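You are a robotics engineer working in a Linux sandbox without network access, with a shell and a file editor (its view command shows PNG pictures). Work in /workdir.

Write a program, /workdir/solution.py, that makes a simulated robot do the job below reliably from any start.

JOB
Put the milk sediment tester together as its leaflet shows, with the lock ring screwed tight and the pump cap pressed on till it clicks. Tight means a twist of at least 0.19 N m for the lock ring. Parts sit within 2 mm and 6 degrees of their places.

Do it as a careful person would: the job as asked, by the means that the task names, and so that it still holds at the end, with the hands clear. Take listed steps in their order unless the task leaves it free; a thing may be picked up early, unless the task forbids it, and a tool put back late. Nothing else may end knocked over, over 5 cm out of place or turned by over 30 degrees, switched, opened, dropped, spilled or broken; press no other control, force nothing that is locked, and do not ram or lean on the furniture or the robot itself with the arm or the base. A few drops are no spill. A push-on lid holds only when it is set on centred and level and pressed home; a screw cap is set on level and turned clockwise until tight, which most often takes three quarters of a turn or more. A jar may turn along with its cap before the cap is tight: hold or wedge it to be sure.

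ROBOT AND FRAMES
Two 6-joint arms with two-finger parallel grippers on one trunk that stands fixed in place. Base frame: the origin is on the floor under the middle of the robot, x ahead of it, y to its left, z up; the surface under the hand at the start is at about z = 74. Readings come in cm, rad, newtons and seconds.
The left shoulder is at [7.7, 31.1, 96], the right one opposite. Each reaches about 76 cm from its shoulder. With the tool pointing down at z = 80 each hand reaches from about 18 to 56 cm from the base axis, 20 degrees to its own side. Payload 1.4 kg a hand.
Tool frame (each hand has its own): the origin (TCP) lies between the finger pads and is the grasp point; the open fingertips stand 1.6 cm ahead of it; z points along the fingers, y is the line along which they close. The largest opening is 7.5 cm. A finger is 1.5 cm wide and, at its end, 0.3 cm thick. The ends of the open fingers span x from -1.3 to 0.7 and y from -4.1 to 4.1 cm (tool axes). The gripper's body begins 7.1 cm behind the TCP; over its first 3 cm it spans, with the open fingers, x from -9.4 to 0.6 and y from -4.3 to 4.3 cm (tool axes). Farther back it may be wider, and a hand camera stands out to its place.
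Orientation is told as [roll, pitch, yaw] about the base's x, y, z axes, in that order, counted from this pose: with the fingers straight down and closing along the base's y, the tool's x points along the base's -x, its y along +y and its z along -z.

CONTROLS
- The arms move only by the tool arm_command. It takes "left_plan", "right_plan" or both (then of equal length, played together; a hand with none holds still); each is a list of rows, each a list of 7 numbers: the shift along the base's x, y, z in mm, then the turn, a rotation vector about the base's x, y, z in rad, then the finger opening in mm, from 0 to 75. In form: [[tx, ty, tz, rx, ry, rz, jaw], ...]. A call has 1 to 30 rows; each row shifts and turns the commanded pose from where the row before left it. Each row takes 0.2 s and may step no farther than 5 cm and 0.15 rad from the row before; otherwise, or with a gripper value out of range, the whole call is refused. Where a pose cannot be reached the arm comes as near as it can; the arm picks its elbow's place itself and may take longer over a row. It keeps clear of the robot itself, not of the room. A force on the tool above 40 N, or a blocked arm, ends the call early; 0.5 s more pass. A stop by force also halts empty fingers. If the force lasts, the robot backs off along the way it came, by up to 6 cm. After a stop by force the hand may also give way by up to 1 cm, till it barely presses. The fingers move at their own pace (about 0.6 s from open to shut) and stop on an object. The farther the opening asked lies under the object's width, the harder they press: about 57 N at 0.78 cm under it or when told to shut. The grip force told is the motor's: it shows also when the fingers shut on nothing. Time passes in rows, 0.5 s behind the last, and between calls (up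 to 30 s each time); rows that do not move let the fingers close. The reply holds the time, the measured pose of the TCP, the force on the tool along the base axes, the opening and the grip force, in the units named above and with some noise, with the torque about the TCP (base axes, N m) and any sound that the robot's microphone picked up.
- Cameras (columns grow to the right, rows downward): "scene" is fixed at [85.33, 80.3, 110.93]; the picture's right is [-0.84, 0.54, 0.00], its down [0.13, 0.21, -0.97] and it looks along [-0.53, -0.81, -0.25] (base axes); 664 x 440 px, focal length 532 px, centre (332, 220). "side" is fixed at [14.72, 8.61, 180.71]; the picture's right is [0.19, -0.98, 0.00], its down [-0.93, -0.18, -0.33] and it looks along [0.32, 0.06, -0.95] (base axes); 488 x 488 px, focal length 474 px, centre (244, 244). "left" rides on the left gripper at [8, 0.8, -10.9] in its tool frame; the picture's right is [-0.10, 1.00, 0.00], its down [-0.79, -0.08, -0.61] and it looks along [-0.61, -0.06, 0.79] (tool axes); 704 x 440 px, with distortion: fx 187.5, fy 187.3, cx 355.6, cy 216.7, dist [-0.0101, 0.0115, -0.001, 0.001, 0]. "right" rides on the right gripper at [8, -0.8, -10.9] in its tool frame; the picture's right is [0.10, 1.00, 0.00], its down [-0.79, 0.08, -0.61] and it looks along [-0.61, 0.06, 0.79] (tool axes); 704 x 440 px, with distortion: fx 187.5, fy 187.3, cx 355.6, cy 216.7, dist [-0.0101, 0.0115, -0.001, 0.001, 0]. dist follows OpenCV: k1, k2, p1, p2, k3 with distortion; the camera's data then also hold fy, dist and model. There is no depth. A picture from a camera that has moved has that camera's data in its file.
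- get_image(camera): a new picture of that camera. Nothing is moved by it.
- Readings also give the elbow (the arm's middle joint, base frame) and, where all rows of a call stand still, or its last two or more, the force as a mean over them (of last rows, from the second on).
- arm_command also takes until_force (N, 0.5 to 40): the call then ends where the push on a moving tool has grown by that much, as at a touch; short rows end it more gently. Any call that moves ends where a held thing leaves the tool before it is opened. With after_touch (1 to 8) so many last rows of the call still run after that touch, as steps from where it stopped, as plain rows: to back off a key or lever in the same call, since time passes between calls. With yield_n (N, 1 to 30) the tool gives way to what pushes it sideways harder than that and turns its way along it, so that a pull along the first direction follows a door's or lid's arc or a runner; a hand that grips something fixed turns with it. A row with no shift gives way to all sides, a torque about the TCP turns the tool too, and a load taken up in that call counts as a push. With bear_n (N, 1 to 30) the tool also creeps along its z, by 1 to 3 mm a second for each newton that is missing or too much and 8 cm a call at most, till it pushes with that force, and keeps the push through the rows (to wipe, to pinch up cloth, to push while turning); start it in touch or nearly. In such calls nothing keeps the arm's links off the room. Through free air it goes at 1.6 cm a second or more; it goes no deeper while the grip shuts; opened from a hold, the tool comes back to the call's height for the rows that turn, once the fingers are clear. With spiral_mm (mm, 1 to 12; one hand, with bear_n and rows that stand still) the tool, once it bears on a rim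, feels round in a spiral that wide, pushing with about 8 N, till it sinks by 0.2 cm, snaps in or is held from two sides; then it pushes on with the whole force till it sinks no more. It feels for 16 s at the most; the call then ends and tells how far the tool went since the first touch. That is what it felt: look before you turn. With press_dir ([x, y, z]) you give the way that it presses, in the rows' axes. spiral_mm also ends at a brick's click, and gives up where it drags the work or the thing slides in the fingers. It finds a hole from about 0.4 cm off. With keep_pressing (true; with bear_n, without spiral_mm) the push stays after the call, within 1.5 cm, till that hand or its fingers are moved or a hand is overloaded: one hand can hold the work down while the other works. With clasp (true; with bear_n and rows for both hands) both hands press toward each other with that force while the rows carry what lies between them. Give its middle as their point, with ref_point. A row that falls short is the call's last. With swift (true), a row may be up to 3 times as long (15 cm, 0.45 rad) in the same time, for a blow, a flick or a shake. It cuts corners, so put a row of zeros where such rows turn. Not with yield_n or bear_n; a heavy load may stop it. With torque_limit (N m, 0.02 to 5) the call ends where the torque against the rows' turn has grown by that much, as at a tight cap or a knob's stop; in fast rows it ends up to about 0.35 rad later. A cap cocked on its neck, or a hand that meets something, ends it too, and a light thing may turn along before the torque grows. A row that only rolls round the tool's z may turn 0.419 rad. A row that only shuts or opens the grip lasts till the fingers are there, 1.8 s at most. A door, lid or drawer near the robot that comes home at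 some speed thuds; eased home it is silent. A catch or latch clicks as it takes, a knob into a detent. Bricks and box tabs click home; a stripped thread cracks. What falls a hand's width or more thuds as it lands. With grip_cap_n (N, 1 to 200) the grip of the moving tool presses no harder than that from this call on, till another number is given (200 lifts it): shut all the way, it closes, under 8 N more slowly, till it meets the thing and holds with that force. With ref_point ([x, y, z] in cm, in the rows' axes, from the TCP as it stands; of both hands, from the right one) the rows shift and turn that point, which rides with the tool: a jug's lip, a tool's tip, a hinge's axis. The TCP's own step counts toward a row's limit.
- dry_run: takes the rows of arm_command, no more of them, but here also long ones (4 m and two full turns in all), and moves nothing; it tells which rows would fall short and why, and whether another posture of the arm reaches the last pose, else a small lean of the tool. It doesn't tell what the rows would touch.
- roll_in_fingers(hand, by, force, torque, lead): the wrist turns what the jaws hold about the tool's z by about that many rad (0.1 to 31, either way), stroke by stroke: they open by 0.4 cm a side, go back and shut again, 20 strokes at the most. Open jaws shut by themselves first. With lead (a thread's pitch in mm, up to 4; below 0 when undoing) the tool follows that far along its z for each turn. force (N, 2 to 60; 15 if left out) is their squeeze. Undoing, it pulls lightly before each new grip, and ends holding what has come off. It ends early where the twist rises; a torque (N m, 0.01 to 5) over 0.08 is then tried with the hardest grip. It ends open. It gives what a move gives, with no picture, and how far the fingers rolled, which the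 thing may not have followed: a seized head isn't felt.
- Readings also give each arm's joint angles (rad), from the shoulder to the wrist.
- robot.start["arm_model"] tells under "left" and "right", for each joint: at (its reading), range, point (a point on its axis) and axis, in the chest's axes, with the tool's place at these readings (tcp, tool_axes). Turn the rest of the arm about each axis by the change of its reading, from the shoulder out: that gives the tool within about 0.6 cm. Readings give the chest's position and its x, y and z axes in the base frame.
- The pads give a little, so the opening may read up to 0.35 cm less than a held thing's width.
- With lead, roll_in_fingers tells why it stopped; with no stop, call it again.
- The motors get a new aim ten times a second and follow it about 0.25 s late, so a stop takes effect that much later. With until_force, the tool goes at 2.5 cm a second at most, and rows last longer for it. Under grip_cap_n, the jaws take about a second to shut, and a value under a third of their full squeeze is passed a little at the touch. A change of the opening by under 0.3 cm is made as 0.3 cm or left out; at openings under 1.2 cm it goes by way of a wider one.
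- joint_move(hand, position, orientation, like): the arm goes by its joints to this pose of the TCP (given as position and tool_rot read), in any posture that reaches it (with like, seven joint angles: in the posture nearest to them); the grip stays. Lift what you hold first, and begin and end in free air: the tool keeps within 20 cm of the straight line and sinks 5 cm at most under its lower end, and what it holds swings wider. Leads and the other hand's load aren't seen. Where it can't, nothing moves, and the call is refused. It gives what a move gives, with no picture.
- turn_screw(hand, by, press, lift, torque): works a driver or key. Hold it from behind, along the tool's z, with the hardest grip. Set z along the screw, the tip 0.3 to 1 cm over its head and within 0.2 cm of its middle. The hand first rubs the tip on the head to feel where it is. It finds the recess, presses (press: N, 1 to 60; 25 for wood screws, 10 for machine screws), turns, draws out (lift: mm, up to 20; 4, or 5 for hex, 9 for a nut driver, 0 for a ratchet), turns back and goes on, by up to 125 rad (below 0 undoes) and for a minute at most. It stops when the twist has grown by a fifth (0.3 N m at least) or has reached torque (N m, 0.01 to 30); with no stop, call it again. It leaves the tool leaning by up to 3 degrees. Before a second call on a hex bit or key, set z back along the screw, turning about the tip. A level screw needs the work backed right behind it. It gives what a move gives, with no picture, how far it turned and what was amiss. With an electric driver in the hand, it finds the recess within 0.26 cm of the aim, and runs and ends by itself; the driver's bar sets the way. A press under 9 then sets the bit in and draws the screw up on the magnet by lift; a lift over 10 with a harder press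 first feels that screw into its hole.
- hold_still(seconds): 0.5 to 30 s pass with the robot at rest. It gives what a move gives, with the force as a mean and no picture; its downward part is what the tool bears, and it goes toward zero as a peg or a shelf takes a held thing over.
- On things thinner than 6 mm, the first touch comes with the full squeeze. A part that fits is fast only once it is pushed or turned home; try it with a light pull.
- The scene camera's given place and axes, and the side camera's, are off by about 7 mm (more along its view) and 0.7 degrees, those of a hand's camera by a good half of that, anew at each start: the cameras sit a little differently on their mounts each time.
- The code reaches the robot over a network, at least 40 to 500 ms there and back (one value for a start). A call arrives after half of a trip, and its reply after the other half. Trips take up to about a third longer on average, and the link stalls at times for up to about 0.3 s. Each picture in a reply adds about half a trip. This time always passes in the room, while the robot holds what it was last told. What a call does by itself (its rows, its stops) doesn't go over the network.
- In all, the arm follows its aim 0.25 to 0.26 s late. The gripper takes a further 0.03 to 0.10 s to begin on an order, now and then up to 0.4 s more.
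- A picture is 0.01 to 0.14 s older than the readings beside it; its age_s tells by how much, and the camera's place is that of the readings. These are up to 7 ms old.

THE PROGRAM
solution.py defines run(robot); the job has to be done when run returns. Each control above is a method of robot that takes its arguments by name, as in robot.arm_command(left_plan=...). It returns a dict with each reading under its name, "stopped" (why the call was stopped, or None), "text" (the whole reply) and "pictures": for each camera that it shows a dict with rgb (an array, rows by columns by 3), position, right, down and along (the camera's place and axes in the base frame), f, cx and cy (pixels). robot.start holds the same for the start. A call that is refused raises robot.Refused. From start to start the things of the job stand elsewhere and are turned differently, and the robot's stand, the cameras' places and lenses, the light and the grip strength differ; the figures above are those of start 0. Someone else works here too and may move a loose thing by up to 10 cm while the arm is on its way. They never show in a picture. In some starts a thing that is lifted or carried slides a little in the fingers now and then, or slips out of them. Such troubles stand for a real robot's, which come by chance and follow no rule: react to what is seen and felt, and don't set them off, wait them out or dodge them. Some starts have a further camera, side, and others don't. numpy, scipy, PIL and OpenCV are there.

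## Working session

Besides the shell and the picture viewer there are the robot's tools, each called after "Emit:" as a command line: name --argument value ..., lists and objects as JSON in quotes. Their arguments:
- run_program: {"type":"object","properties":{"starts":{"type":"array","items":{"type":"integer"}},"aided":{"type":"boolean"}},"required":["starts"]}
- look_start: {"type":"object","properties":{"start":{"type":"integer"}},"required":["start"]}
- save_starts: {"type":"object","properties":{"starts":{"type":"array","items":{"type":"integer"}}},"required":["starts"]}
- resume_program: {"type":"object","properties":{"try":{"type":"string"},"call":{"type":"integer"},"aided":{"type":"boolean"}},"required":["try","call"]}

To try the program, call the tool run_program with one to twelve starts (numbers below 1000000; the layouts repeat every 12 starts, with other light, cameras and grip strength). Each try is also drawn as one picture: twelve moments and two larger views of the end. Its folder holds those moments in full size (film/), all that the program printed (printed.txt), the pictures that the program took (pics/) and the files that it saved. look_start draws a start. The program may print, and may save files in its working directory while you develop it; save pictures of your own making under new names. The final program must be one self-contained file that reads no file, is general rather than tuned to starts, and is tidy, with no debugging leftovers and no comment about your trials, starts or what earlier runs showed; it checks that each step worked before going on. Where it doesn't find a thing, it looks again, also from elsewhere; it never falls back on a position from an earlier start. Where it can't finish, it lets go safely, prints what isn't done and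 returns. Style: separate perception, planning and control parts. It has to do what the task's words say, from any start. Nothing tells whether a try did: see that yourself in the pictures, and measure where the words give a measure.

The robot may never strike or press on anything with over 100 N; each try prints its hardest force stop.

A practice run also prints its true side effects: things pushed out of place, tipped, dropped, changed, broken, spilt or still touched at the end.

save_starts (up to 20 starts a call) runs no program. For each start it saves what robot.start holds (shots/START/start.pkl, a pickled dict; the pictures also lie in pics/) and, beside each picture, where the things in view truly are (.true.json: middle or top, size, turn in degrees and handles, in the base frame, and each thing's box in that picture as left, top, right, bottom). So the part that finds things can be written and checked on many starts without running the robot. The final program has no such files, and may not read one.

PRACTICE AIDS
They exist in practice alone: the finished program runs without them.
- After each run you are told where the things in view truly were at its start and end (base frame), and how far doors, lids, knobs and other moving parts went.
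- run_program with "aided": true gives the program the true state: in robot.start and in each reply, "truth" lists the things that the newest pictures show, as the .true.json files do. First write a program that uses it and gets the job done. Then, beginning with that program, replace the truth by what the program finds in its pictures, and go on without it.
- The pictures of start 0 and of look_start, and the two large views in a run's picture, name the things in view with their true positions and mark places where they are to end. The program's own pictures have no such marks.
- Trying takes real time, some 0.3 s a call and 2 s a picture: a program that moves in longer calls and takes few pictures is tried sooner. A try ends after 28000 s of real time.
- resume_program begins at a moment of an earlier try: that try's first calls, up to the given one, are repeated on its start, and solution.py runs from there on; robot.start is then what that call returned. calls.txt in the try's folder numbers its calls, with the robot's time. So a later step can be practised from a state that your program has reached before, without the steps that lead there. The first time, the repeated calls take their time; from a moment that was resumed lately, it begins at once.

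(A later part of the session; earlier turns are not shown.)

```bash
cd /workdir; cat src/e_find.py; cat w/hooks.py
```

```text
# ======================================================================================
# Perception: finding the foot and the parts
# ======================================================================================

class Colour:
    """A colour as logarithms of red/green, blue/green and brightness, each relative to the bench's."""

    def __init__(self, usual, spread):
        self.usual, self.spread = np.array(usual), np.array(spread)

    def likeness(self, view, X, shaded=False):
        rgb = (view.sample(view.project(X), method=cv2.INTER_LINEAR) + 1) / view.bench_colour
        found = np.log(np.stack([rgb[..., 0] / rgb[..., 1], rgb[..., 2] / rgb[..., 1], rgb.mean(-1)], -1))
        miss = (found - self.usual) / self.spread
        if shaded:
            miss = 0.6 * np.dstack([miss[..., 0], miss[..., 1], miss[..., 2].clip(min=0)])[0]
        return np.exp(-0.125 * (miss ** 2).sum(-1) ** 2)

    def votes(self, views, X, scene=(), shaded=False):
        """How alike the views that see each point find it, from 0 to 1. shaded: be lenient, as near a hand."""
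        seen = np.array([view.sees(X, scene) for view in views])
        votes = (np.array([self.likeness(view, X, shaded) for view in views]) * seen).sum(0) / (seen.sum(0) + 0.5)
        return np.where(seen.any(0), votes, 0.2 * shaded)


TEAL = Colour((-0.42, 0.14, -0.55), (0.2, 0.08, 0.5))
WHITE = Colour((0.17, 0.09, 0.45), (0.06, 0.05, 0.24))
GLASSY = Colour((0.15, 0.09, 0.3), (0.06, 0.05, 0.3))
CREAM = Colour((0.2, -0.02, 0.53), (0.06, 0.045, 0.18))
BLUE = Colour((-0.45, 0.92, -0.7), (0.45, 0.35, 0.7))
BRASS = Colour((0.32, -1.25, -0.6), (0.17, 0.55, 0.9))
RED = Colour((1.15, -0.1, -0.5), (0.3, 0.2, 0.6))
BARE = Colour((0, 0, 0), (0.06, 0.06, 0.35))
FLAT = np.eye(3)[:2]  # the level directions


def spread_axes(tilts, count):
    """Directions at these tilts from upright, count of them for each."""
    tilt, heading = combinations(deg(tilts), np.arange(count) * 2 * np.pi / count)
    return level(heading) * np.sin(tilt)[:, None] + np.outer(np.cos(tilt), UP)


class Part(Body):
    """A loose part of the tester; its pose is None while it is not known."""

    def __init__(self, name, shape, seat, grip, gates, colour, core, clarity, usual_axes=(UP,)):
        super().__init__(shape, None)
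        self.name, self.grip, self.gates, self.colour, self.usual_axes = name, grip, gates, colour, usual_axes
        self.seat = seat  # how high over the bench its foot is in the finished tester
        self.core = core  # (r, z) of the circle on which its colour shows best
        self.clarity = clarity  # the agreement that its edges usually reach
        self.probes = core[0] * level(np.arange(12) * np.pi / 6) + core[1] * UP
        if shape is BARREL:  # its glass shows best when it lies, its flange when it stands
            self.probes[1::2] = np.outer(np.linspace(3, 8.5, 6), UP)
        self.symmetric = shape in (SIEVE, SEAL, PAD)
        self.in_hand = None  # its pose in the tool's frame, while it is held
        self.doubt = 0.6  # how far off that may be
        self.last_seen = None  # where to begin a search for it
        # How far off the tester's axis it may seem; this grows with each centring, to allow for errors in measuring.
        self.tolerance = {BARREL: 0.22, LOCK: 0.22, CAP: 0.35}.get(shape, 0.17)
        self.to_fasten = shape in (LOCK, CAP)

    @property
    def middle(self):
        return self.pose.apply(UP * self.shape.height / 2)

    @property
    def room_under_fingers(self):
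        """How far the held part can sink into an opening before the fingertips come to its rim."""
        return self.in_hand.local(Gripper.REACH)[:, 2].min()

    def pinch(self, in_hand):
        """At this pose in the tool's frame: the middle of the stretch of its axis between the fingers, or None."""
        X = in_hand.apply(np.outer(np.linspace(0, self.shape.height, 30), UP))
        beyond = (X @ Gripper.GRASP[:, :3].T - Gripper.GRASP[:, 3]).max(1).clip(min=0)
        return X[beyond < beyond.min() + 0.05].mean(0) if beyond.min() < min(0.4, 0.2 + 0.25 * self.shape.height) else None

    def flipped(self):
        return self.pose.turned(rot(np.pi * self.pose.R[:, 0]), self.middle)

    def heart(self, axis):
        """The point, from its origin, round which its colour shows best when its axis points this way."""
        return axis * (self.shape.height / 2 if self.shape is BARREL and axis[2] < 0.7 else self.core[1])

    def posed(self, spot, axis):
        return Body(self.shape, Pose(spot - self.heart(axis), rot_between(UP, axis)))

    def merits(self, views, bodies, scene, shaded=False):
        """How well the pictures bear out that the part is each of the bodies: about 1 if so, under 0.5 if not.

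        Edges that the things around account for are no evidence.
        """
        near = [thing for thing in scene if min(thing.gap(body.pose.p) for body in bodies) < self.shape.height + 5]
        rivals = [[Outline(view, thing, scene) for thing in near] for view in views]
        merits = []
        for body in bodies:
            score, count = 0.0, 5.0
            for view, others in zip(views, rivals):
                outline = Outline(view, body, scene, 3.0)
                count += 0.25 * outline.weight.sum()
                for other in others:
                    outline.cede(other)
                support, weight = outline.support()
                score, count = score + support[0], count + 0.75 * weight
            screens = [*scene, Body(COLLAR, body.pose)] if self.shape is CAP else scene
            colour = self.colour.votes(views, body.pose.apply(self.probes), screens, shaded).mean()
            merits.append(score / count / self.clarity * (1 if self.shape is SIEVE else min(0.3 + 2.5 * colour, 1)))  # the sieve mirrors the room
        return merits

    def merit(self, views, scene):
        return self.merits(views, [self], scene, shaded=True)[0]

    def matches(self, views, poses, shifts, scene, freedom, shaded=True, count=4, admit=bool):
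        """Slide and fit the part from each of the poses; gives (merit, pose) for the most promising admitted outcomes."""
        peaks = []
        for pose in poses:
            score = agreement(views, Body(self.shape, pose), scene, shifts)[0]
            for _ in range(3):
                k = score.argmax()
                peaks.append((score[k], Body(self.shape, pose.shifted(shifts[k]))))
                score[norm(shifts - shifts[k], axis=1) < 0.55] = -1
        bodies = list(itertools.islice((body for _, body in sorted(peaks, key=first, reverse=True) if admit(body.pose)), count))
        for body in bodies:
            fit(views, [body], [body.believe(*freedom)], (3, 2, 1.5), scene)
        return list(zip(self.merits(views, bodies, scene, shaded), (body.pose for body in bodies))) if bodies else []


def parts_in_order():
    """The parts in the order in which the leaflet has them fitted."""
    return [
        Part("drain insert", INSERT, 5.8, Grip(4.48, 8, 0.55, 1.35, 30, 0.3), [Gate(FOOT, NECK_TOP, 1.05)], WHITE, (1.6, 1.8), 0.57),
        Part("sieve disc", SIEVE, 7.7, Grip(3.46, 6, 0.28, 0.62, 25), [Gate(INSERT, 2.3, 0.28)], WHITE, (1, 0.6), 0.6),
        Part("seal ring", SEAL, 8.1, Grip(4.48, 5.5, 0.55, 0.4, 30), [Gate(SIEVE, 1.0, 0.48)], BLUE, (2.03, 0.7), 0.68),
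        Part("filter pad", PAD, 8.7, Grip(3.33, 2.5, 0.17, 0.21, 15), [Gate(SEAL, 1.4, 0.1)], CREAM, (1, 0.25), 0.75),
        Part("tester barrel", BARREL, 9.1, Grip(3.7, 10, 0.9, 6, 45, 4.8), [Gate(SEAL, 1.4, 0.27, 0.1)], GLASSY, (1.8, 0.5), 0.46),
        Part("lock ring", LOCK, 6.05, Grip(5.7, 20, 0.9, 2.9, 57, 2.9),
             [Gate(BARREL, 10, 1.5, 0.2), Gate(BARREL, 10, 1.5, 0.08, 4), Gate(BARREL, 0.8, 1, 0.1), Gate(FOOT, NECK_TOP, 0.35)],
             BRASS, (2.5, 2.5), 0.68),
        Part("pump cap", CAP, 18.0, Grip(4.8, 15, 0.9, 0, 60, 6.0), [Gate(BARREL, 10, 0.95, 0.08)], RED, (1.5, 5.39), 0.62, spread_axes([90], 24)),
    ]


def lowest(body):
    """The height of a turned body's lowest point."""
    rims = np.array([(r, z) for r, *ends in body.shape.drums for z in ends])
    rise = body.pose.axis[2]
    heights = rims[:, 1] * rise - rims[:, 0] * np.sqrt(max(1 - rise ** 2, 0))
    if body.shape.ball:
        heights = np.append(heights, body.shape.ball[1] * rise - np.interp(rise ** 2, (0, 1), body.shape.ball[::2]))
    return body.pose.p[2] + heights.min()


def surface_points(shape):
    round_it = level(np.arange(10) * np.pi / 5)
    rings = [r * round_it + UP * z for r, z0, z1 in shape.drums for z in np.linspace(z0, z1, 2 + int((z1 - z0) / 2))]
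    if shape.ball:
        rings.append(UP * shape.ball[1] + np.array(shape.ball)[[0, 0, 2]] * spread_axes([20, 55, 90], 8))
    return np.vstack(rings)


def colour_spots(views, colour, radius, area, heights, count, admit=len):
    """The likeliest middles of a circle of this colour. area: (pose, half sizes) of a level rectangle."""
    step, (frame, half) = 0.3, area
    ticks = [np.arange(-h, h + step, step) for h in half]
    flat = frame.apply(np.array(combinations(*ticks, [0.0])).T) * (1, 1, 0)
    seen = np.array([view.sees(flat + UP * np.mean(heights)) for view in views])
    r = step * np.hypot(*np.meshgrid(*[np.arange(-18, 19)] * 2))
    circle, round_it = (np.exp(-0.5 * ((r - at) / 0.3) ** 2) for at in (radius, radius + 1.7))
    spots = []
    for z in heights:
        X = flat + UP * z
        votes = (np.array([colour.likeness(view, X) for view in views]) * seen).sum(0) / (seen.sum(0) + 1)
        merit = cv2.filter2D((votes ** 2).reshape(len(ticks[0]), -1), -1, circle / circle.sum() - 1.5 * round_it / round_it.sum())
        peaks = np.flatnonzero((merit >= cv2.dilate(merit, np.ones((5, 5)))) & (merit > 0.003))
        spots += [(merit.flat[k], X[k]) for k in peaks]
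    chosen = []
    for _, spot in sorted(spots, key=first, reverse=True):
        if len(chosen) < count and all(norm(spot - other) > 1.8 for other in chosen) and admit(spot):
            chosen.append(spot)
    return chosen


def best_views(views, point, scene, count):
    """The views that show the surroundings of a point largest and clearest."""
    X = point + lattice(1.5, 1.5)
    worth = np.array([view.sees(X, scene).mean() ** 2 / norm(view.pose.p - point) for view in views])
    return [views[k] for k in np.argsort(-worth)[:count] if worth[k] > 0]


def slide_to_best(views, bodies, shifts, scene=()):
    """Move each body by the shift at which the pictures agree most with it; gives the best bodies first."""
    scores = []
    for body in bodies:
        score = agreement(views, body, scene, shifts)[0]
        body.pose = body.pose.shifted(shifts[score.argmax()])
        scores.append(score.max())
    return [bodies[k] for k in np.argsort(scores)[::-1]]


def find_foot(views):
    """The tester's foot and its tray, or None."""
    for spot in colour_spots(views, TEAL, 3.2, (Pose((52, 0, 0)), (26, 40)), [BENCH + 3.5], 4):
        near = best_views(views, spot, (), 8)
        turns = heading_of(spot) + deg(np.arange(-90, 90, 5))
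        guesses = [Body(FOOT, Pose((*spot[:2], BENCH), axis_rot(2, turn))) for turn in turns]
        guesses = slide_to_best(near, guesses, lattice(2.1, 0.3, FLAT))[:3]
        for foot in guesses:
            fit(near, [foot], [foot.believe(1, (0.01, 0.01, 0.1))], (4, 3, 2))
        foot = max(guesses, key=lambda guess: agreement(near, guess)[0])
        if agreement(near, foot)[0] > 0.4:
            sides = [Body(TRAY, foot.pose @ Pose(R=axis_rot(2, turn)) @ TRAY_BESIDE_FOOT) for turn in (0, np.pi)]
            tray = slide_to_best(views, sides, lattice(2.1, 0.3, FLAT), [foot])[0]
            fit(views, [tray], [tray.believe(1, (0.01, 0.01, 0.1))], (3, 2), [foot])
            foot.pose = foot.pose @ Pose(R=axis_rot(2, np.pi * sides.index(tray)))
            return foot, tray
    return None


def find_leaflet(points, foot):
    """The board that leans behind the foot, from spots on its print, with the space behind it. Or None."""
    P = foot.pose.local(points)
    P = P[(P[:, 0] > 6) & (P[:, 0] < 45) & (np.abs(P[:, 1]) < 45) & (P[:, 2] > 1) & (P[:, 2] < 32)]
    turns, leans = combinations(deg(np.arange(-30, 31, 1.5)), deg(np.arange(0, 50, 1.5)))
    axes = axis_rot(2, turns) @ axis_rot(1, leans)
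    counts = np.array([np.convolve(np.histogram(P @ R[:, 0], 250, (0, 50))[0], np.ones(3), "same") for R in axes])
    k, depth = np.unravel_index(counts.argmax(), counts.shape)
    on = P @ axes[k]
    on = on[np.abs(on[:, 0] - 0.2 * (depth + 0.5)) < 0.5]
    if len(on) < 30:
        return None
    left, right = np.percentile(on[:, 1], (2, 98))
    depth = np.median(on[:, 0])
    board = Block((8, max(right - left + 6, 2 * LEAFLET_WIDTH - (right - left) - 6), 32), 0.1, 0)
    return Body(board, foot.pose @ Pose(R=axes[k]) @ Pose((depth + 4, (left + right) / 2, depth * np.tan(leans[k]) - 1)))


def find_clutter(views, foot):
    """Points beside the work place at which something stands on the bench."""
    ticks = np.arange(37, 64, 0.7)
    X = foot.pose.apply(np.array(combinations(np.arange(-22, 23, 0.7), np.r_[ticks, -ticks], [0.0])).T)
    seen = np.array([view.sees(X) for view in views])
    bare = seen & (np.array([BARE.likeness(view, X) for view in views]) > 0.5)
    return X[(bare.sum(0) < 2) & (seen.sum(0) > 1)]


def hover(body, scene):
    """How far a body's lowest point is over the nearest flat top that lies under it: the bench's, the tray's or the foot's."""
    under = (body.pose.apply(surface_points(body.shape)) + body.pose.apply(UP * body.shape.height / 2)) / 2 * (1, 1, 0)
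    tops = [z for thing in scene for z in FLAT_TOPS.get(thing.shape, ()) if thing.gap(under + UP * (BENCH + z - 0.2)).min() < 0.3]
    return min(lowest(body) - BENCH - np.array([0, *tops]), key=abs)


def plausibility(part, pose, scene):
    """1 for a pose in which the part can be at rest, less for one without support, 0 for one inside something."""
    body = Body(part.shape, pose)
    outline = part.shape.outline
    corners = [r * level(np.arange(10) * np.pi / 5) + z * UP for r, z in (*outline, *(outline + np.roll(outline, 1, 0)) / 2)]
    points = pose.apply(np.vstack([surface_points(part.shape), part.probes, *corners]))
    touched = [thing for thing in scene if thing.gap(points).min() < 0.4]
    tester = [thing for thing in touched if isinstance(thing, Part) and thing.pose.p[2] > BENCH + 5]
    if lowest(body) < BENCH - 0.5 or any(thing.gap(points).min() < -0.4 for thing in touched if thing not in tester):
        return 0
    if tester:
        sunk = norm((pose.p - tester[0].pose.p)[:2]) < 1.5 and lowest(body) < BENCH + part.seat - 0.3
        return float(not sunk and all(thing.hides(pose.apply(part.probes), pose.p + 50 * UP).mean() <= 0.6 for thing in tester))
    tilt = angle_between(pose.axis, UP)
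    steady = min(tilt, np.pi - tilt, abs(tilt - np.pi / 2)) < deg(8)
    support = 1 - np.clip(abs(hover(body, scene)) - 0.15, 0, 0.3) if steady or touched else 0.7
    return max(support, 0.9 * any(isinstance(thing, Part) or thing.shape is FOOT for thing in touched))


def find_part(part, views, area, scene, clutter, hints=(), heights=()):
    """Search the area for the part: at rest in its usual attitude, at rest in any, and then anyhow. Gives (merit, pose)."""

    def has_room(spot):
        return (norm((clutter - spot)[:, :2], axis=1) < 3).sum() < 5

    def plausible(pose):
        return all(has_room(pose.apply(UP * z)) for z in np.linspace(0, part.shape.height, 3)) and plausibility(part, pose, scene)

    def match(spot, axes, shifts):
        near = best_views(views, spot, scene, 6)
        bodies = [part.posed(spot, axis) for axis in axes if near]
        poses = [body.pose if shifts[:, 2].any() else body.pose.shifted(-hover(body, scene) * UP) for body in bodies]
        found = part.matches(near, poses, shifts, scene, (0.5, 0.1), False, 3 + len(poses) // 20, plausible)
        evidence = sum(min(25 / norm(view.pose.p - spot), 1) ** 2 for view in near)  # few or far views are easily fooled
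        return [(merit * min(0.55 + 0.3 * evidence, 1) * plausible(pose), pose) for merit, pose in found]

    tilts, density = (range(12, 91, 13), 30) if part.symmetric else (range(15, 181, 15), 24)
    anyhow = np.vstack([UP, *(spread_axes([tilt], max(1, round(density * np.sin(deg(tilt))))) for tilt in tilts)])
    usual = -lowest(part.posed(np.zeros(3), part.usual_axes[0]))
    spots = colour_spots(views, part.colour, part.core[0], area, BENCH + np.array([usual, 2.5, *heights]), 10,
                         lambda spot: has_room(spot) and all(thing.gap(spot) > 0.1 for thing in scene))
    trials = [*((hint, anyhow, lattice(3.4, 0.2, FLAT)) for hint in hints if part.symmetric),
              *((spot, spread_axes([92], 72), lattice(3.25, 0.25, FLAT)) for spot in (*spots[:3], *hints) if hints and part.shape is BARREL),
              *((spot, part.usual_axes, lattice(1.8, 0.15, FLAT)) for spot in spots),
              *((spot, anyhow, lattice(1.2, 0.2, FLAT)) for spot in spots[:2]),
              *((spot, anyhow, lattice(1.05, 0.35)) for spot in (*hints, *spots[:2]))]
    best = 0, None
    for trial in trials:
        best = max([best, *match(*trial)], key=first)
        if best[0] > 0.85:
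            return best
    if best[0] > 0.4:
        pose = best[1]
        best = max([best, *match(pose.p + part.heart(pose.axis), spread_axes([7, 14, 22], 8) @ pose.R.T, lattice(0.6, 0.15))], key=first)
    return best
# development hooks, executed in the namespace of the solution
import pickle as _pk, io as _io, time as _time, os as _os, traceback as _tb
np.set_printoptions(precision=2,suppress=True,linewidth=200)
_G=globals()
class _P(_pk.Pickler):
    def persistent_id(s,o):
        if isinstance(o,type) and _G.get(o.__name__) is o: return ('g',o.__name__)
        if id(o) in _CONST: return ('g',_CONST[id(o)])
        if isinstance(o,np.ndarray) and o.ndim==3 and o.shape[0]>300:
            return ('pic',_PICS.get(_sig(o))) if o.dtype==np.uint8 else ('drop',0)
        if o is _S.get('robot') and o is not None: return ('robot',0)
    def reducer_override(s,o):
        if isinstance(o,Gripper): return Gripper,(o.half*2,)
        if isinstance(o,View): return _new,(type(o),),{k:v for k,v in o.__dict__.items() if k not in('image','field','features')}
        if type(o).__name__ in _G and _G[type(o).__name__] is type(o): return _new,(type(o),),o.__dict__
        return NotImplemented
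def _new(c): return object.__new__(c)
class _U(_pk.Unpickler):
    def persistent_load(s,p):
        if p[0]=='g': return _G[p[1]]
        if p[0]=='pic': return cv2.imread(p[1])[:,:,::-1].copy() if p[1] else None
        if p[0]=='robot': return _S.get('robot')
_CONST={id(v):k for k,v in list(_G.items()) if isinstance(v,(Turned,Group,Colour)) or k=='_new'}
_PICS={};_S={'truth':{},'calls':0,'n':0}
def _sig(a): return hash(a[::16,::16].tobytes())
def _dumps(o): f=_io.BytesIO();_P(f).dump(o);return f.getvalue()
def _loads(b): return _U(_io.BytesIO(b)).load()
def _log(*a):
    _print('[%d %.0fs]'%(_S['calls'],_S['A'].link.readings['time']),*a,file=_S.setdefault('log',None) or _S.__setitem__('log',open('log.txt','w')) or _S['log'],flush=True)
import builtins as _bi
_print=_bi.print
def _both(*a):
    e=__import__('sys').exc_info()[1]
    if e is not None and not isinstance(e,(Failure,DeadEnd,_Done)): a=(*a,'BUG',_tb.format_exc())
    _log(*a);_print('[%d]'%_S['calls'],*a,flush=True)
def _err(part):
    t=_S['truth'].get(part.name)
    if t is None or part.pose is None: return ''
    P=_S['A'].place;s=' est-true %s tilt %.0f/%s'%(np.round((part.middle-t['centre']-_S.get('bias',0))*10,1),np.degrees(angle_between(part.pose.axis,UP)),t.get('tilt'))
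    return s
def _wrap(cls,name,after=None,snap=False,before=None):
    f=getattr(cls,name)
    def g(self,*a,**k):
        if before: before(self,*a,**k)
        if snap:
            _S['n']+=1;_pk.dump((_S['n'],name,_dumps((self,a,k)),dict(_S['truth'])),_S['snap']);_S['snap'].flush()
        r=f(self,*a,**k)
        if after: after(r,self,*a,**k)
        return r
    setattr(cls,name,g)
def _install_hooks():
    def call(r,link,name,**k):
        _S['calls']+=1
        if _time.process_time()>900: _both('CPU LIMIT');raise _Done()
        for t in r.get('truth') or []: _S['truth'][t['name']]=t
        if name=='get_image':
            c=k['camera'];_os.makedirs('im',exist_ok=True);fn=_os.path.abspath('im/%d_%s.png'%(_S['calls'],c));rgb=r['pictures'][c]['rgb'];cv2.imwrite(fn,rgb[:,:,::-1],[cv2.IMWRITE_PNG_COMPRESSION,1]);_PICS[_sig(rgb)]=fn
        if r.get('stopped'): _log('STOP',r['stopped'][:90])
        for l in r['text'].splitlines():
            if l.startswith('heard'): _log(l)
        _pk.dump((_S['calls'],name,k,{a:b for a,b in r.items() if a not in('pictures','truth','text')}),_S['rec'])
    _wrap(Link,'call',call)
    def off(P,part): return '%s'%np.round((part.pose.p-P.seat_of(part).p)*10,1)
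    _wrap(WorkPlace,'calibrate',lambda r,P,v:_log('#%d calibrate'%_S['n'],r and P.foot.pose.p,P.leaflet is not None),True)
    _wrap(WorkPlace,'search',lambda r,P,p,v,*a:_log('#%d search'%_S['n'],p.name,len(v),'%.2f'%r[0],r[1] and r[1].p,_err(p)),True)
    _wrap(WorkPlace,'track',lambda r,P,p,v,*a,**k:_log('#%d track'%_S['n'],p.name,r,'%.2f'%p.merit(v,P.others(p)),_err(p)),True)
    def held(r,P,p,v):
        t=_S['truth'].get(p.name);tr=''
        if t: tr='true off %s'%np.round((np.array(t['centre'])-UP*(p.shape.height/2+p.seat)-_S['foot'](P))*10,1)
        _log('#%d held'%_S['n'],p.name[:6],'%.2f'%(r and p.merit(v,P.others(p))),'off',off(P,p),'tilt %.1f/%s'%(np.degrees(angle_between(p.pose.axis,UP)),t and t.get('tilt')),tr if len(v)>1 else _err(p),'in hand',p.in_hand and p.in_hand.p)
    _wrap(WorkPlace,'track_held',held,True)
    _wrap(WorkPlace,'inspect',held if 0 else lambda r,P,p,v:held(r,P,p,v),True)
    def foot(P):
        c=P.foot.pose.p.copy();c[2]=74
        if abs(heading_of(P.foot.pose.R[:,0]))<0.1: c[:2]=np.round(c[:2])
        return c
    _S['foot']=foot
    def tr(part,r):
        if r.hand is None or not np.isfinite(r.cost): return
        g=part.pose@r.hold;_log('PLAN',part.name,'cost %.1f'%r.cost,r.hand.name,'hd %.0f tilt %.0f'%(np.degrees(heading_of(g.R[:,1]))-90,np.degrees(angle_between(g.axis,-UP))),'stage',r.stage and r.stage.p)
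    f=_G['plan_transfer']
    def pt(*a): r=f(*a);tr(*r);return r
    _G['plan_transfer']=pt
    _wrap(Hand,'shut',lambda r,h,f:_log('shut',h.name,h.opening,*(['ring %.2f'%(_S['A'].place.parts[5].pose.p[2]-BENCH)] if h.load is None else [])))
    _wrap(WorkPlace,'check_stack',before=lambda P,v:P.stack and _log('top merit %.2f'%P.stack[-1].merit(v,P.others(P.stack[-1]))))
    def ck(A):
        part=A.place.next_part;tag='%s%s'%(part.name.split()[0],'F' if part in A.place.stack else '');_log('==== checkpoint',tag)
        open('ck_%d.pkl'%_S['calls'],'wb').write(_pk.dumps((_dumps(A),_S['calls'],_S['truth'],_PICS)))
    _wrap(Assembler,'advance',before=ck)
    _wrap(Assembler,'wind_up',lambda r,A,h,arc,p,t:_log('wind_up',r,'need %.2f'%t,'got %.2f'%h.twist(p)))
    if '_extra_hooks' in _G: _extra_hooks()
def _run(robot,resume=None):
    _G['print']=_both;_install_hooks();_S.update(robot=robot,snap=open('snaps.pkl','wb'),rec=open('rec.pkl','wb'));t0=_time.time()
    for t in robot.start.get('truth') or []: _S['truth'][t['name']]=t
    if resume:
        b,_S['calls'],tr,pics=_pk.load(open(resume,'rb'));_PICS.update(pics);_S['truth']={**tr,**_S['truth']};A=_loads(b)
        for h in A.hands: _PICS[_sig(h.first_shot[0]['rgb'])]=[v for v in pics.values() if v.endswith('0_%s.png'%h.name)][0]
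        fresh={p.name:p for p in parts_in_order()}
        for p in A.place.parts:
            for k in('grip','gates','clarity','core','probes','colour'): setattr(p,k,getattr(fresh[p.name],k))
            p.__dict__.setdefault('to_fasten',p.shape in(LOCK,CAP))
        for p in A.place.parts: p.__dict__.setdefault('doubt',.6);p.__dict__.setdefault('tolerance',fresh[p.name].tolerance)
        for h in A.hands: h.__dict__.setdefault('tried',[]);h.__dict__.setdefault('asked',np.zeros(3))
        _c=_os.path.dirname(resume)+'/clutter.npy';A.place.__dict__.setdefault('clutter',np.load(_c) if _os.path.exists(_c) else np.zeros((0,3)))
        A.place.__dict__.setdefault('borders',{1:39.,-1:39.})
        A.__dict__.setdefault('futile_searches',0)
        A.__dict__.setdefault('random',np.random.default_rng(0))
        Assembler.survey=lambda s:None
    else:
        _os.makedirs('im',exist_ok=True)
        for c in HANDS:
            fn=_os.path.abspath('im/0_%s.png'%c);rgb=robot.start['pictures'][c]['rgb'];cv2.imwrite(fn,rgb[:,:,::-1]);_PICS[_sig(rgb)]=fn
        A=Assembler(robot)
    _S['A']=A
    try: A.run()
    except _Done: pass
    except Exception: _tb.print_exc(file=__import__('sys').stdout)
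    if _S['truth'] and A.place.foot is not None:
        _both('TRUE off',*['%s %s'%(p.name[:4],np.round((np.array(_S['truth'][p.name]['centre'])-UP*(p.shape.height/2+p.seat)-_S['foot'](A.place))*10).astype(int)) for p in A.place.parts if p.name in _S['truth']])
    _S['rec'].flush();_both('END real %.0fs cpu %.0fs stack %d'%(_time.time()-t0,_time.process_time(),len(A.place.stack)))
class _Done(BaseException): pass
```

```bash
cd /workdir; grep -n -i "tester\|barrel" runs/054_start243/log.txt | head -60; cat w/t30.py
```

```text
7:[46 70s] #7 search tester barrel 12 1.24 [ 42.89 -13.29  74.03]  est-true [-1.1  1.   0.3] tilt 0/0
114:[549 760s] ==== checkpoint tester
115:[549 760s] PLAN tester barrel cost 0.0 right hd 20 tilt 45 stage None
116:[556 777s] #86 track tester barrel True 1.27  est-true [-0.6  0.7 -0.2] tilt 0/0
117:[559 781s] #87 track tester barrel True 1.17  est-true [-0.2  1.2 -0.3] tilt 0/0
118:[563 786s] #88 track tester barrel True 1.23  est-true [-0.2  1.3 -0.1] tilt 0/0
119:[566 789s] #89 track tester barrel True 1.22  est-true [-0.1  1.2 -0.1] tilt 0/0
120:[572 796s] #90 track tester barrel True 1.21  est-true [-0.2  1.1 -0.1] tilt 0/0
122:[576 802s] #91 held tester 1.22 off [-143.8  -85.6  -65.6] tilt 0.5/1  est-true [-0.1  1.  -0.1] tilt 1/1 in hand [ 5.03 -0.01  5.85]
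124:[584 813s] #92 held tester 1.27 off [ 1.8 -1.3 33. ] tilt 0.4/1 true off [ 1.  0. 33.] in hand [ 5.04 -0.02  5.82]
125:[591 822s] #93 held tester 1.28 off [ 1.9 -0.8  9.1] tilt 0.3/1 true off [1. 1. 9.] in hand [ 5.04 -0.02  5.82]
126:[597 828s] #94 held tester 1.29 off [0.7 0.8 1.4] tilt 0.1/1 true off [0. 2. 1.] in hand [ 5.04 -0.02  5.82]
127:[607 840s] #95 held tester 1.29 off [2.1 0.1 2.4] tilt 0.2/1 true off [2. 1. 2.] in hand [ 5.05 -0.02  5.81]
128:[619 854s] #96 held tester 1.27 off [2.5 1.6 4.3] tilt 0.1/0 true off [2. 3. 4.] in hand [ 5.04 -0.01  5.83]
129:[631 868s] #97 held tester 1.28 off [ 2.6 -1.1  5.3] tilt 0.2/1 true off [2. 1. 5.] in hand [ 5.04 -0.01  5.84]
130:[638 876s] #98 held tester 0.69 off [ 5.3 -3.6  4.7] tilt 12.2/12 true off [-3.  2.  2.] in hand [ 5.04 -0.01  5.84]
131:[638 876s] tester barrel: it does not sit properly
132:[638 876s] ==== checkpoint tester
133:[638 876s] PLAN tester barrel cost 0.1 left hd -30 tilt 61 stage None
134:[646 895s] #99 track tester barrel True 0.80  est-true [-3.8 -1.5  1.1] tilt 12/12
135:[649 899s] #100 track tester barrel True 1.40  est-true [-1.4  1.6  0.7] tilt 11/11
136:[653 904s] #101 track tester barrel True 1.39  est-true [-1.5  1.7  0.6] tilt 11/11
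138:[657 911s] #102 held tester 1.46 off [ 1.  -1.  19.1] tilt 9.9/10  est-true [-0.9  0.7  0.8] tilt 10/10 in hand [5.33 0.   5.24]
140:[667 924s] #103 held tester 0.83 off [ 0.3 -0.5 38. ] tilt 0.8/0 true off [ 1.  0. 36.] in hand [5.35 0.   5.2 ]
141:[675 934s] #104 held tester 0.88 off [-0.3  0.1  9. ] tilt 1.0/0 true off [0. 0. 7.] in hand [5.35 0.   5.21]
142:[686 947s] #105 held tester 1.32 off [ 1.7 -1.1  0.6] tilt 0.7/1 true off [1. 0. 1.] in hand [5.39 0.03 5.19]
143:[692 953s] #106 held tester 1.17 off [ 0.6 -0.5  1.1] tilt 1.4/1 true off [0. 0. 1.] in hand [5.4  0.02 5.17]
144:[699 962s] #107 held tester 1.20 off [ 1.4 -0.9  0.3] tilt 0.3/0 true off [1. 0. 0.] in hand [5.4  0.02 5.17]
205:[1043 1508s] The tester is assembled.
from dbg import *
R=rec(sys.argv[1]);h=sys.argv[2];a,b=int(sys.argv[3]),int(sys.argv[4]);arm=ARMS[h];p0=None
for n,name,k,r in R:
    if h+'_position' not in r or not a<=n<=b: continue
    p=rpose(r,h);p0=p0 or p;d=p.minus(p0);rows=np.array(k.get(h+'_plan',np.zeros((1,7))));s=rows[:,:6].sum(0)
    print(n,name[:4],'%.1f'%r['time'],len(rows),'cmd',s[:3].round(0),np.degrees(s[3:]).round(0),'at',(d[:3]*10).round(1),np.degrees(d[3:]).round(1),'F',r[h+'_wrist_force'],'T',r[h+'_ft_torque'],r[h+'_opening'],(r['stopped'] or '')[:60])
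```

```bash
cd /workdir; cat src/f_plan.py
```

```text
# ======================================================================================
# Planning: clearances, routes, grasps and viewpoints
# ======================================================================================

def box_body(frame, low, high):
    low, high = np.array(low, float), np.array(high, float)
    return Body(Block(high - low, 0.1, 0), frame @ Pose((*(low + high)[:2] / 2, low[2])))


TRUNK = box_body(Pose(), (-30, -50, 0), (12, 50, 91))


def obstacles(place, but=None):
    """The known things, and the room that is left to whatever stands beside and behind the work place."""
    if place.foot is None:
        return [TRUNK]
    frame, left, right = place.foot.pose, place.borders[1], -place.borders[-1]
    beside = [((-40, left, 0), (40, 99, 10)), ((-40, -99, 0), (40, right, 10)), ((-40, -99, 0), (40, min(right - 4, -55), 35)),
              ((15, 33, 0), (60, 99, 28)), ((15, -99, 0), (60, -33, 28))]
    drain = box_body(frame, (4, -0.6, 0), DRAIN + (0.5, 0.6, 3.2))
    behind = place.leaflet or box_body(frame, (12, -33, 0), (60, 33, 28))
    maybe_fitted = [Body(part.shape, place.seat_of(part)) for part in place.parts if part.pose is None and place.is_near_tester(part.last_seen)]
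    return [TRUNK, drain, behind, *(box_body(frame, *box) for box in beside), *place.others(but), *maybe_fitted]


class ArmBulk:
    """An arm as an obstacle for the other one, with the berth that the robot itself keeps."""
    HAND = np.array([(-1, 0, -1, 4), (-3.5, 0, -6, 6), (-4.4, 0, -12, 5.5), (-4.4, 0, -17, 4.5), (2.5, 0, -11, 3), (8.5, 0, -11.8, 2.5)])
    BERTH = 1.5

    def __init__(self, hand, joints):
        tools = hand.errors.tool(np.atleast_2d(joints))
        links, radii = hand.arm.link_spheres(np.atleast_2d(joints) + hand.errors.values[:6])
        self.middles = np.concatenate([tools.apply(self.HAND[:, :3]), links], 1).reshape(-1, 3)
        self.radii = np.tile(np.r_[self.HAND[:, 3], radii], len(links)) + self.BERTH

    def gap(self, X):
        return (cdist(X.reshape(-1, 3), self.middles) - self.radii).min(1).reshape(X.shape[:-1])


class Space:
    """The room that an arm has, with its fingers at one opening and perhaps a part in them."""

    def __init__(self, hand, obstacles, opening, load=None, floor=BENCH):
        self.arm, self.errors, self.tried, self.obstacles, self.floor = hand.arm, hand.errors, hand.tried, obstacles, floor
        self.spheres = Gripper(opening).spheres
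        if load is not None:
            self.spheres = np.vstack([self.spheres, np.pad(load.in_hand.apply(surface_points(load.shape)), ((0, 0), (0, 1)))])

    def gaps(self, q):
        """For each row of joint angles, the gap at each sphere of the hand and the arm."""
        links, radii = self.arm.link_spheres(q + self.errors.values[:6])
        X = np.concatenate([self.errors.tool(q).apply(self.spheres[:, :3]), links], 1)
        return np.min([X[..., 2] - self.floor, *(body.gap(X) for body in self.obstacles)], 0) - np.r_[self.spheres[:, 3], radii]

    def clearance(self, q):
        return self.gaps(q).min(1)

    def over_floor(self, tools):
        """How high the hand's lowest point is over the floor, at each of the poses."""
        return (tools.apply(self.spheres[:, :3])[..., 2] - self.spheres[:, 3]).min(-1) - self.floor

    def span(self, a, b):
        """About how far the hand travels between two sets of joint angles."""
        return norm((a - b) * (45, 45, 35, 25, 20, 10), axis=-1)


def plan_route(space, start, goal):
    """Joint angles to pass, in straight lines, on a short way to the goal that is as clear as can be had."""
    for margin, growth in ((2.0, 0.15), (1.5, 0.06), (0.7, 0.0)):
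        route = route_with(space, start, goal, margin, growth)
        if route is not None:
            return route
    raise Failure("there is no clear way for the arm")


def route_with(space, start, goal, margin, growth):
    """A route that keeps the margin, or near its ends gains clearance at this rate; None if there is none."""
    ends = space.errors.tool(np.array([start, goal]))
    rise, back, end = combinations([0, 3, 7, 13, 20], [0, 3, 7, 13], [0, 1])
    vias = ends[end].shifted(np.outer(rise, UP) + back[:, None] * unit((space.arm.base - ends.p[end]) * (1, 1, 0)))
    swivel, reach, tilt = combinations(np.linspace(start[0], goal[0], 3), [24, 34], deg([10, 40]))
    homes = Pose(space.arm.base + reach[:, None] * level(swivel) + UP * (BENCH + 26), tool_axes(swivel, tilt))
    nodes = np.vstack([space.errors.readings_for(vias[rise + back > 0]), space.errors.readings_for(homes)])
    nodes = np.vstack([start, goal, nodes[space.arm.leeway(nodes) > deg(2)]])
    at_ends = space.clearance(nodes[:2]) - 0.2

    def clear(q):
        growing = [gap + growth * space.span(q, at) for gap, at in zip(at_ends, nodes)]
        return space.clearance(q) >= np.minimum(margin, np.minimum(*growing))

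    nodes = nodes[clear(nodes)]
    costs, checked = space.span(nodes[:, None], nodes) + 4, set()
    while True:
        lengths, before = dijkstra(costs, indices=0, return_predecessors=True)
        if not np.isfinite(lengths[1]):
            return None
        path = [1]
        while path[0]:
            path.insert(0, before[path[0]])
        legs = [leg for leg in zip(path, path[1:]) if leg not in checked]
        if not legs:
            return nodes[path[1:]]
        for a, b in legs:
            checked.add((a, b))
            if not clear(np.linspace(nodes[a], nodes[b], 2 + int(costs[a, b] / 1.5))).all():
                costs[a, b] = costs[b, a] = np.inf
                break


def way_out(tool):
    """The direction in which open fingers leave a part."""
    return unit(UP - tool.axis)


def access(tools, rise):
    """Shifts from a tool's pose at a part along the ways in and out: with open fingers, and up with the part."""
    return [0 * UP, 3 * way_out(tools), 6 * way_out(tools), *np.outer(np.linspace(3, rise, 1 + int(rise / 5)), UP)]


def awkwardness(space, tools, shifts, allowance=0.15):
    """How ill each pose suits the arm, counting the poses shifted from it too; infinite if it won't do."""
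    q = np.array([space.errors.readings_for(tools.shifted(shift)) for shift in shifts])
    leeway = space.arm.leeway(q).min(0)
    cost = 3 * (1 - leeway / deg(16)).clip(min=0) ** 2 + 0.5 * (q[0, :, 4] - np.pi / 2) ** 2 + 0.15 * q[0, :, 5] ** 2
    cost[(leeway < deg(3)) | (space.over_floor(tools) < -allowance)] = np.inf
    for pose in space.tried:
        cost += 1.5 * np.exp(-((tools.p - pose.p) ** 2).sum(1) / 9 - 4 * ((tools.R - pose.R) ** 2).sum((1, 2)))
    tips = np.flatnonzero(space.spheres[:, 2] > -0.5)
    near, far = np.full((2, len(cost)), 9.0)
    for stage in q:
        rows = np.flatnonzero(np.isfinite(cost))
        gaps = space.gaps(stage[rows])
        near[rows] = np.minimum(near[rows], gaps[:, tips].min(1))
        far[rows] = np.minimum(far[rows], np.delete(gaps, tips, 1).min(1))
        cost[np.minimum(near, far) < -allowance] = np.inf
    return cost + 6 * (0.25 - near).clip(min=0) + 3 * (1 - far / 1.2).clip(min=0) ** 2


class Holds:
    """The ways to hold a part: tool poses in its frame, by kind (rows) and by azimuth (columns)."""
    ANGLES = deg([-90, -75, -60, -45, -30, -20, -10, 0, 10, 20, 25, 30, 35, 40, 45, 50, 53, 56, 59, 62, 66, 70, 75, 80, 90])
    INVERTED_ANGLES = deg([-78, -66, -55, -45, -35, 0, 20, 30, 40, 50, 56, 66, 78])
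    SHALLOW_ANGLES = deg([-120, -105, -90, -75, -60, -45, 45, 60, 75, 90, 105])
    BALL_ANGLES = deg([-135, -110, -90, -65, -40, 0, 25, 45, 60, 75, 90, 100, 110, 120, 130, 138])
    BALL_SKEWS = deg([0, 12, -12, 24, -24, 36, -36, 48, -48])  # of the line along which the fingers close, out of square with the axis
    AZIMUTHS = deg(np.arange(0, 360, 10))

    def __init__(self, part):
        grip, shape = part.grip, part.shape
        self.opening = min(grip.width + 1.5, 7.5)
        tools, angles = [self.tools_at(self.ANGLES, grip.depth, grip.low)], [self.ANGLES]
        if grip.low_inverted is not None:
            inverted = Pose(UP * shape.height, axis_rot(0, np.pi))
            tools.append(inverted @ self.tools_at(self.INVERTED_ANGLES, grip.depth, grip.low_inverted))
            angles.append(np.pi - self.INVERTED_ANGLES)
        costs = [((angle - deg(grip.angle)) / deg(25)) ** 2 for angle in angles]
        if shape is BARREL:  # shallow holds, for when it lies far out and a finger has to slant in under it
            tools.append(self.tools_at(self.SHALLOW_ANGLES, 0.3, 5))
            costs.append(np.full(len(self.SHALLOW_ANGLES), 25))
        if shape.ball:
            skews, slants = combinations(self.BALL_SKEWS, self.BALL_ANGLES)
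            R = axis_rot(2, self.AZIMUTHS) @ (axis_rot(0, skews) @ tool_axes(0, slants))[:, None]
            tools.append(Pose(UP * shape.ball[1] - times(R, (-0.1, 0, 0.9)), R))
            costs.append(20 + 10 * np.abs(skews))
        self.tools = Pose(np.concatenate([t.p for t in tools]), np.concatenate([t.R for t in tools]))
        spheres = Gripper(self.opening).spheres
        room = (shape.gap(self.tools[:, 0].apply(spheres[:, :3])) - spheres[:, 3]).min(1)
        if shape is BARREL:  # the flange is wider than the tube, and must stay out of the fingers
            flange = times(self.tools.R[:, 0].swapaxes(1, 2), 0.6 * UP - self.tools.p[:, 0])
            room = np.minimum(room, (flange @ Gripper.GRASP[:3, :3].T - Gripper.GRASP[:3, 3]).max(1) - 1.8)
        self.costs = np.where(room > 0, np.concatenate(costs), np.inf)

    @classmethod
    def tools_at(cls, angles, depth, low, azimuths=None):
        azimuths = cls.AZIMUTHS if azimuths is None else azimuths
        angle, azimuth = np.meshgrid(angles, azimuths, indexing="ij")
        inset = np.where(angle > 0, np.clip(0.6 * np.cos(angle) ** 2, depth, 2 * depth), 0.6)
        point = Gripper.CORNER - inset[..., None] * (1, 0, 0) - (0, 0, depth)
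        height = low + depth * np.cos(angle) + inset * np.abs(np.sin(angle))
        R = tool_axes(azimuth, angle)
        return Pose(height[..., None] * UP - times(R, point), R)

    def rate(self, space, pose, rise, kinds=None):
        """The awkwardness of each hold with the part at this pose, where it must also move up by rise."""
        costs = np.full(self.tools.p.shape[:2], np.inf)
        kinds = np.isfinite(self.costs if kinds is None else self.costs + kinds)
        tools = pose @ self.tools[kinds]
        tools = Pose(tools.p.reshape(-1, 3), tools.R.reshape(-1, 3, 3))
        costs[kinds] = (awkwardness(space, tools, access(tools, rise)) + 4 * tools.R[:, 2, 1] ** 2).reshape(-1, len(self.AZIMUTHS))
        return costs


@dataclasses.dataclass
class Transfer:
    """One carry of a part: by which hand, how held, and to its seat or else to a stage."""
    hand: object
    opening: float
    hold: Pose
    stage: Pose = None
    cost: float = 0.0


def entry_rise(place, part):
    """How far over its seat a part begins its way down."""
    gate = part.gates[0]
    return {other.shape: other.seat for other in place.parts}.get(gate.mate, 0) + gate.height + 2.5 - part.seat


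def crowding(hand, tools):
    """A cost for tool poses at the tester that leave the other hand no good view from the side."""
    wanted = heading_of(tools.p - hand.arm.base) - hand.side * deg(15)
    return 2 * wrapped(heading_of(tools.R[..., 1]) - np.pi / 2 - wanted) ** 2


def blindness(space, part, tools, place):
    """A cost for tool poses from which other things hide the part from the hand's camera."""
    eyes = (tools @ space.errors.mount).p
    points = part.pose.apply(part.probes[::3] + 0.2 * UP)
    hidden = np.zeros((len(points), *eyes.shape[:-1]), bool)
    for (k, point), thing in itertools.product(enumerate(points), place.others(part)):
        if thing.gap(point) < 15:
            hidden[k] |= thing.hides(eyes.reshape(-1, 3), point).reshape(eyes.shape[:-1])
    return 1.5 * hidden.mean(0) ** 2


def best_transfer(place, part, hands, later=None):
    """The best way to take a part to its seat, or to a stage from which there is a better one.

    With later, the work place as it will be at the part's turn, it is taken to a stage in any case.
    """
    holds, seat, then = Holds(part), place.seat_of(part), later or place
    spaces = [Space(hand, obstacles(place, but=part), holds.opening) for hand in hands]
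    picks = np.array([holds.rate(space, part.pose, 3) + blindness(space, part, part.pose @ holds.tools, place) for space in spaces])
    seats = np.array([holds.rate(Space(hand, obstacles(then, but=part), holds.opening), seat, entry_rise(then, part))
                      + crowding(hand, seat @ holds.tools) for hand in hands])
    seats -= min(seats.min(), 1e9)

    def best(starts, ends, stage=None):
        costs = starts.min(2) + ends.min(2) + holds.costs * (1 if stage is None else 0.1)
        h, kind = np.unravel_index(costs.argmin(), costs.shape)
        return Transfer(hands[h], holds.opening, holds.tools[kind, starts[h, kind].argmin()], stage, costs[h, kind])

    options = [] if later else [best(picks, seats)]
    if later or options[0].cost > 6:
        useful = np.minimum(*(np.where(costs < costs.min() + 3, 0, np.inf) for costs in (picks.min(2), seats.min(2) + holds.costs)))
        for stage in stages(place, part, hands):
            there = np.array([holds.rate(space, stage, 3, kinds) for space, kinds in zip(spaces, useful)])
            options.append(best(picks, there, stage))
            options[-1].cost += best(there, seats).cost + 4 + 0.02 * norm(stage.p - part.pose.p) - 0.5 * min(options[-1].cost, 6)
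    return min(options, key=lambda option: option.cost, default=Transfer(None, 0, None, cost=np.inf))


def plan_transfer(place, hands):
    """The part to move next, and how. One that lies on the tester, or that it would shut in, is moved away beforehand."""
    part = place.next_part
    for waiting in place.parts[:place.parts.index(part):-1]:
        if place.is_on_tester(waiting):
            return waiting, best_transfer(place, waiting, hands, place.at_turn_of(waiting))
    if part.shape is BARREL:
        for waiting in place.parts[place.parts.index(part) + 1:]:
            later = place.at_turn_of(waiting)
            cost = best_transfer(later, waiting, hands).cost
            if cost > 8 and (early := best_transfer(place, waiting, hands, later)).cost < cost - 2:
                return waiting, early
    return part, best_transfer(place, part, hands)


def plan_setting(space, hand, part, goals, rise):
    """The tool pose that best sets a held part at one of the goals, turned anyhow about its own axis; or just over it."""
    spins = axis_rot(2, deg(np.arange(0, 360, 5)))
    options = [goal @ Pose(np.zeros((len(spins), 3)), spins) @ part.in_hand.inverse for goal in goals]
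    tools = Pose(np.vstack([o.p for o in options]), np.vstack([o.R for o in options]))
    drops = (-space.over_floor(tools) - 0.1).clip(0, 2)
    tools = tools.shifted(np.outer(drops, UP))
    costs = awkwardness(space, tools, access(tools, rise), 0.35) + 4 * tools.R[:, 2, 1] ** 2 + crowding(hand, tools) + 4 * drops
    if not np.isfinite(costs.min()):
        raise Failure("it can't be set down as it is held")
    return tools[costs.argmin()]


def free_spots(place, part):
    """Spots on the bench with room for the part and a hand round it, the roomiest first."""
    spots = place.foot.pose.apply(np.array(combinations(np.arange(-14, 3, 2), np.arange(-26, 27, 2), [0])).T)
    room = np.min([body.gap(spots + UP * z) for body in obstacles(place, but=part) for z in (0.3, 2.5)], 0)
    order = np.argsort(-np.minimum(room, 9) + 0.05 * norm(spots - part.pose.p, axis=1))
    return spots[order][room[order] > part.shape.radius + 2]


def on_bench(shape, spot, axis):
    """The pose in which a shape with its axis this way touches the bench at a spot."""
    body = Body(shape, Pose(spot - 0.5 * shape.height * axis, rot_between(UP, axis)))
    return body.pose.shifted(UP * (BENCH - lowest(body)))


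def stages(place, part, hands):
    """Poses in which the part could be laid down for a new hold."""
    spots = free_spots(place, part)
    for hand in hands:
        near = spots[np.abs(norm((spots - hand.arm.base)[:, :2], axis=1) - 36) < 6]
        for spot in near[:1]:
            radial = heading_of(spot - hand.arm.base)
            for axis in (UP, *level(radial + deg([0, 45, -45, 90, -90, 180]))):
                if axis[2] or part.shape.height > 2:
                    yield on_bench(part.shape, spot, axis)


def plan_viewpoint(space, probe, targets, scene, distances, elevations, across=None):
    """Joint angles from which the hand's camera sees the targets well; if asked, at right angles to a heading."""
    azimuth, elevation, distance, pan, dip = combinations(deg(np.arange(-135, 136, 15)), deg(elevations), distances,
                                                          deg([-40, -20, 0, 20, 40]), deg([12, 26]))
    eyes = targets.mean(0) + distance[:, None] * (np.outer(np.sin(elevation), UP) - np.cos(elevation)[:, None] * level(azimuth))
    R = tool_axes(azimuth + pan, np.pi / 2 - elevation - dip)
    tools = Pose(eyes - R @ space.errors.mount.p, R)
    q = space.errors.readings_for(tools)
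    leeway = space.arm.leeway(q)
    cost = 0.12 * distance + 2 * np.abs(elevation - deg(elevations[0])) + (1 - leeway / deg(15)).clip(min=0) ** 2 + 0.3 * (q[:, 4] - np.pi / 2) ** 2
    if across is not None:
        cost += 3 * np.cos(azimuth - across) ** 2
    order = np.argsort(cost)
    order = order[leeway[order] > deg(4)]
    order = order[space.clearance(q[order]) > 1.5][:40]
    if not len(order):
        raise Failure("there is no place to look from")
    for k in order:
        probe.pose = tools[k] @ space.errors.mount
        cost[k] += 4 * (1 - probe.sees(targets, scene).mean())
    return q[order[cost[order].argmin()]]


def plan_touch(place, part, point, hands):
    """The hand, and its pose, with which to touch a point of a part from above."""
    R = tool_axes(*combinations(deg(np.arange(-120, 121, 15)), deg([12, 22, 32, 42])))
    tools = Pose(point - R @ Gripper.TIP, R)
    costs = np.array([awkwardness(Space(hand, obstacles(place, but=part), 0), tools, [UP, 5 * UP]) for hand in hands])
    if not np.isfinite(costs.min()):
        raise Failure("there is no way to reach it")
    h, k = np.unravel_index(costs.argmin(), costs.shape)
    return hands[h], tools[k]


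def plan_strokes(place, ring, hands):
    """The hand for screwing the ring, and its poses along a stroke with the ring at z = 0."""
    headings, best = deg(np.arange(130, -131, -5)), (np.inf,)
    for hand, tilt in itertools.product(hands, deg([63, 66, 69])):
        space = Space(hand, obstacles(place, but=ring), 7.5)
        tools = Holds.tools_at([tilt], 0.9, 2.7, headings)[0].shifted(place.foot.pose.p)
        costs = awkwardness(space, tools.shifted(UP * ring.seat), [0 * UP, UP])
        for count in (21, 17, 13, 9):
            worst = np.lib.stride_tricks.sliding_window_view(costs, count).max(1)
            k = worst.argmin()
            best = min(best, (worst[k] + 40 / count, hand, tools[k:k + count]), key=first)
    if not np.isfinite(best[0]):
        raise Failure("there is no room to turn it")
    return best[1:]


def plan_press(place, cap, hands):
    """The hold on the cap with which a push down asks least of the soft wrist."""
    holds, best = Holds(cap), (np.inf,)
    for hand in hands:
        costs = holds.rate(Space(hand, obstacles(place, but=cap), holds.opening), cap.pose, 3)
        for index in zip(*np.nonzero(np.isfinite(costs[:len(Holds.ANGLES)]) & (Holds.ANGLES[:, None] > deg(28)))):
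            q = hand.errors.readings_for(cap.pose @ holds.tools[index])
            levers = hand.arm.jacobian(q + hand.errors.values[:6], cap.pose.p)[2]
            cost = costs[index] + 0.5 * np.abs(levers[3:]).max()
            best = min(best, (cost, Transfer(hand, holds.opening, holds.tools[index])), key=first)
    if not np.isfinite(best[0]):
        raise Failure("there is no way to take hold of it")
    return best[1]
```

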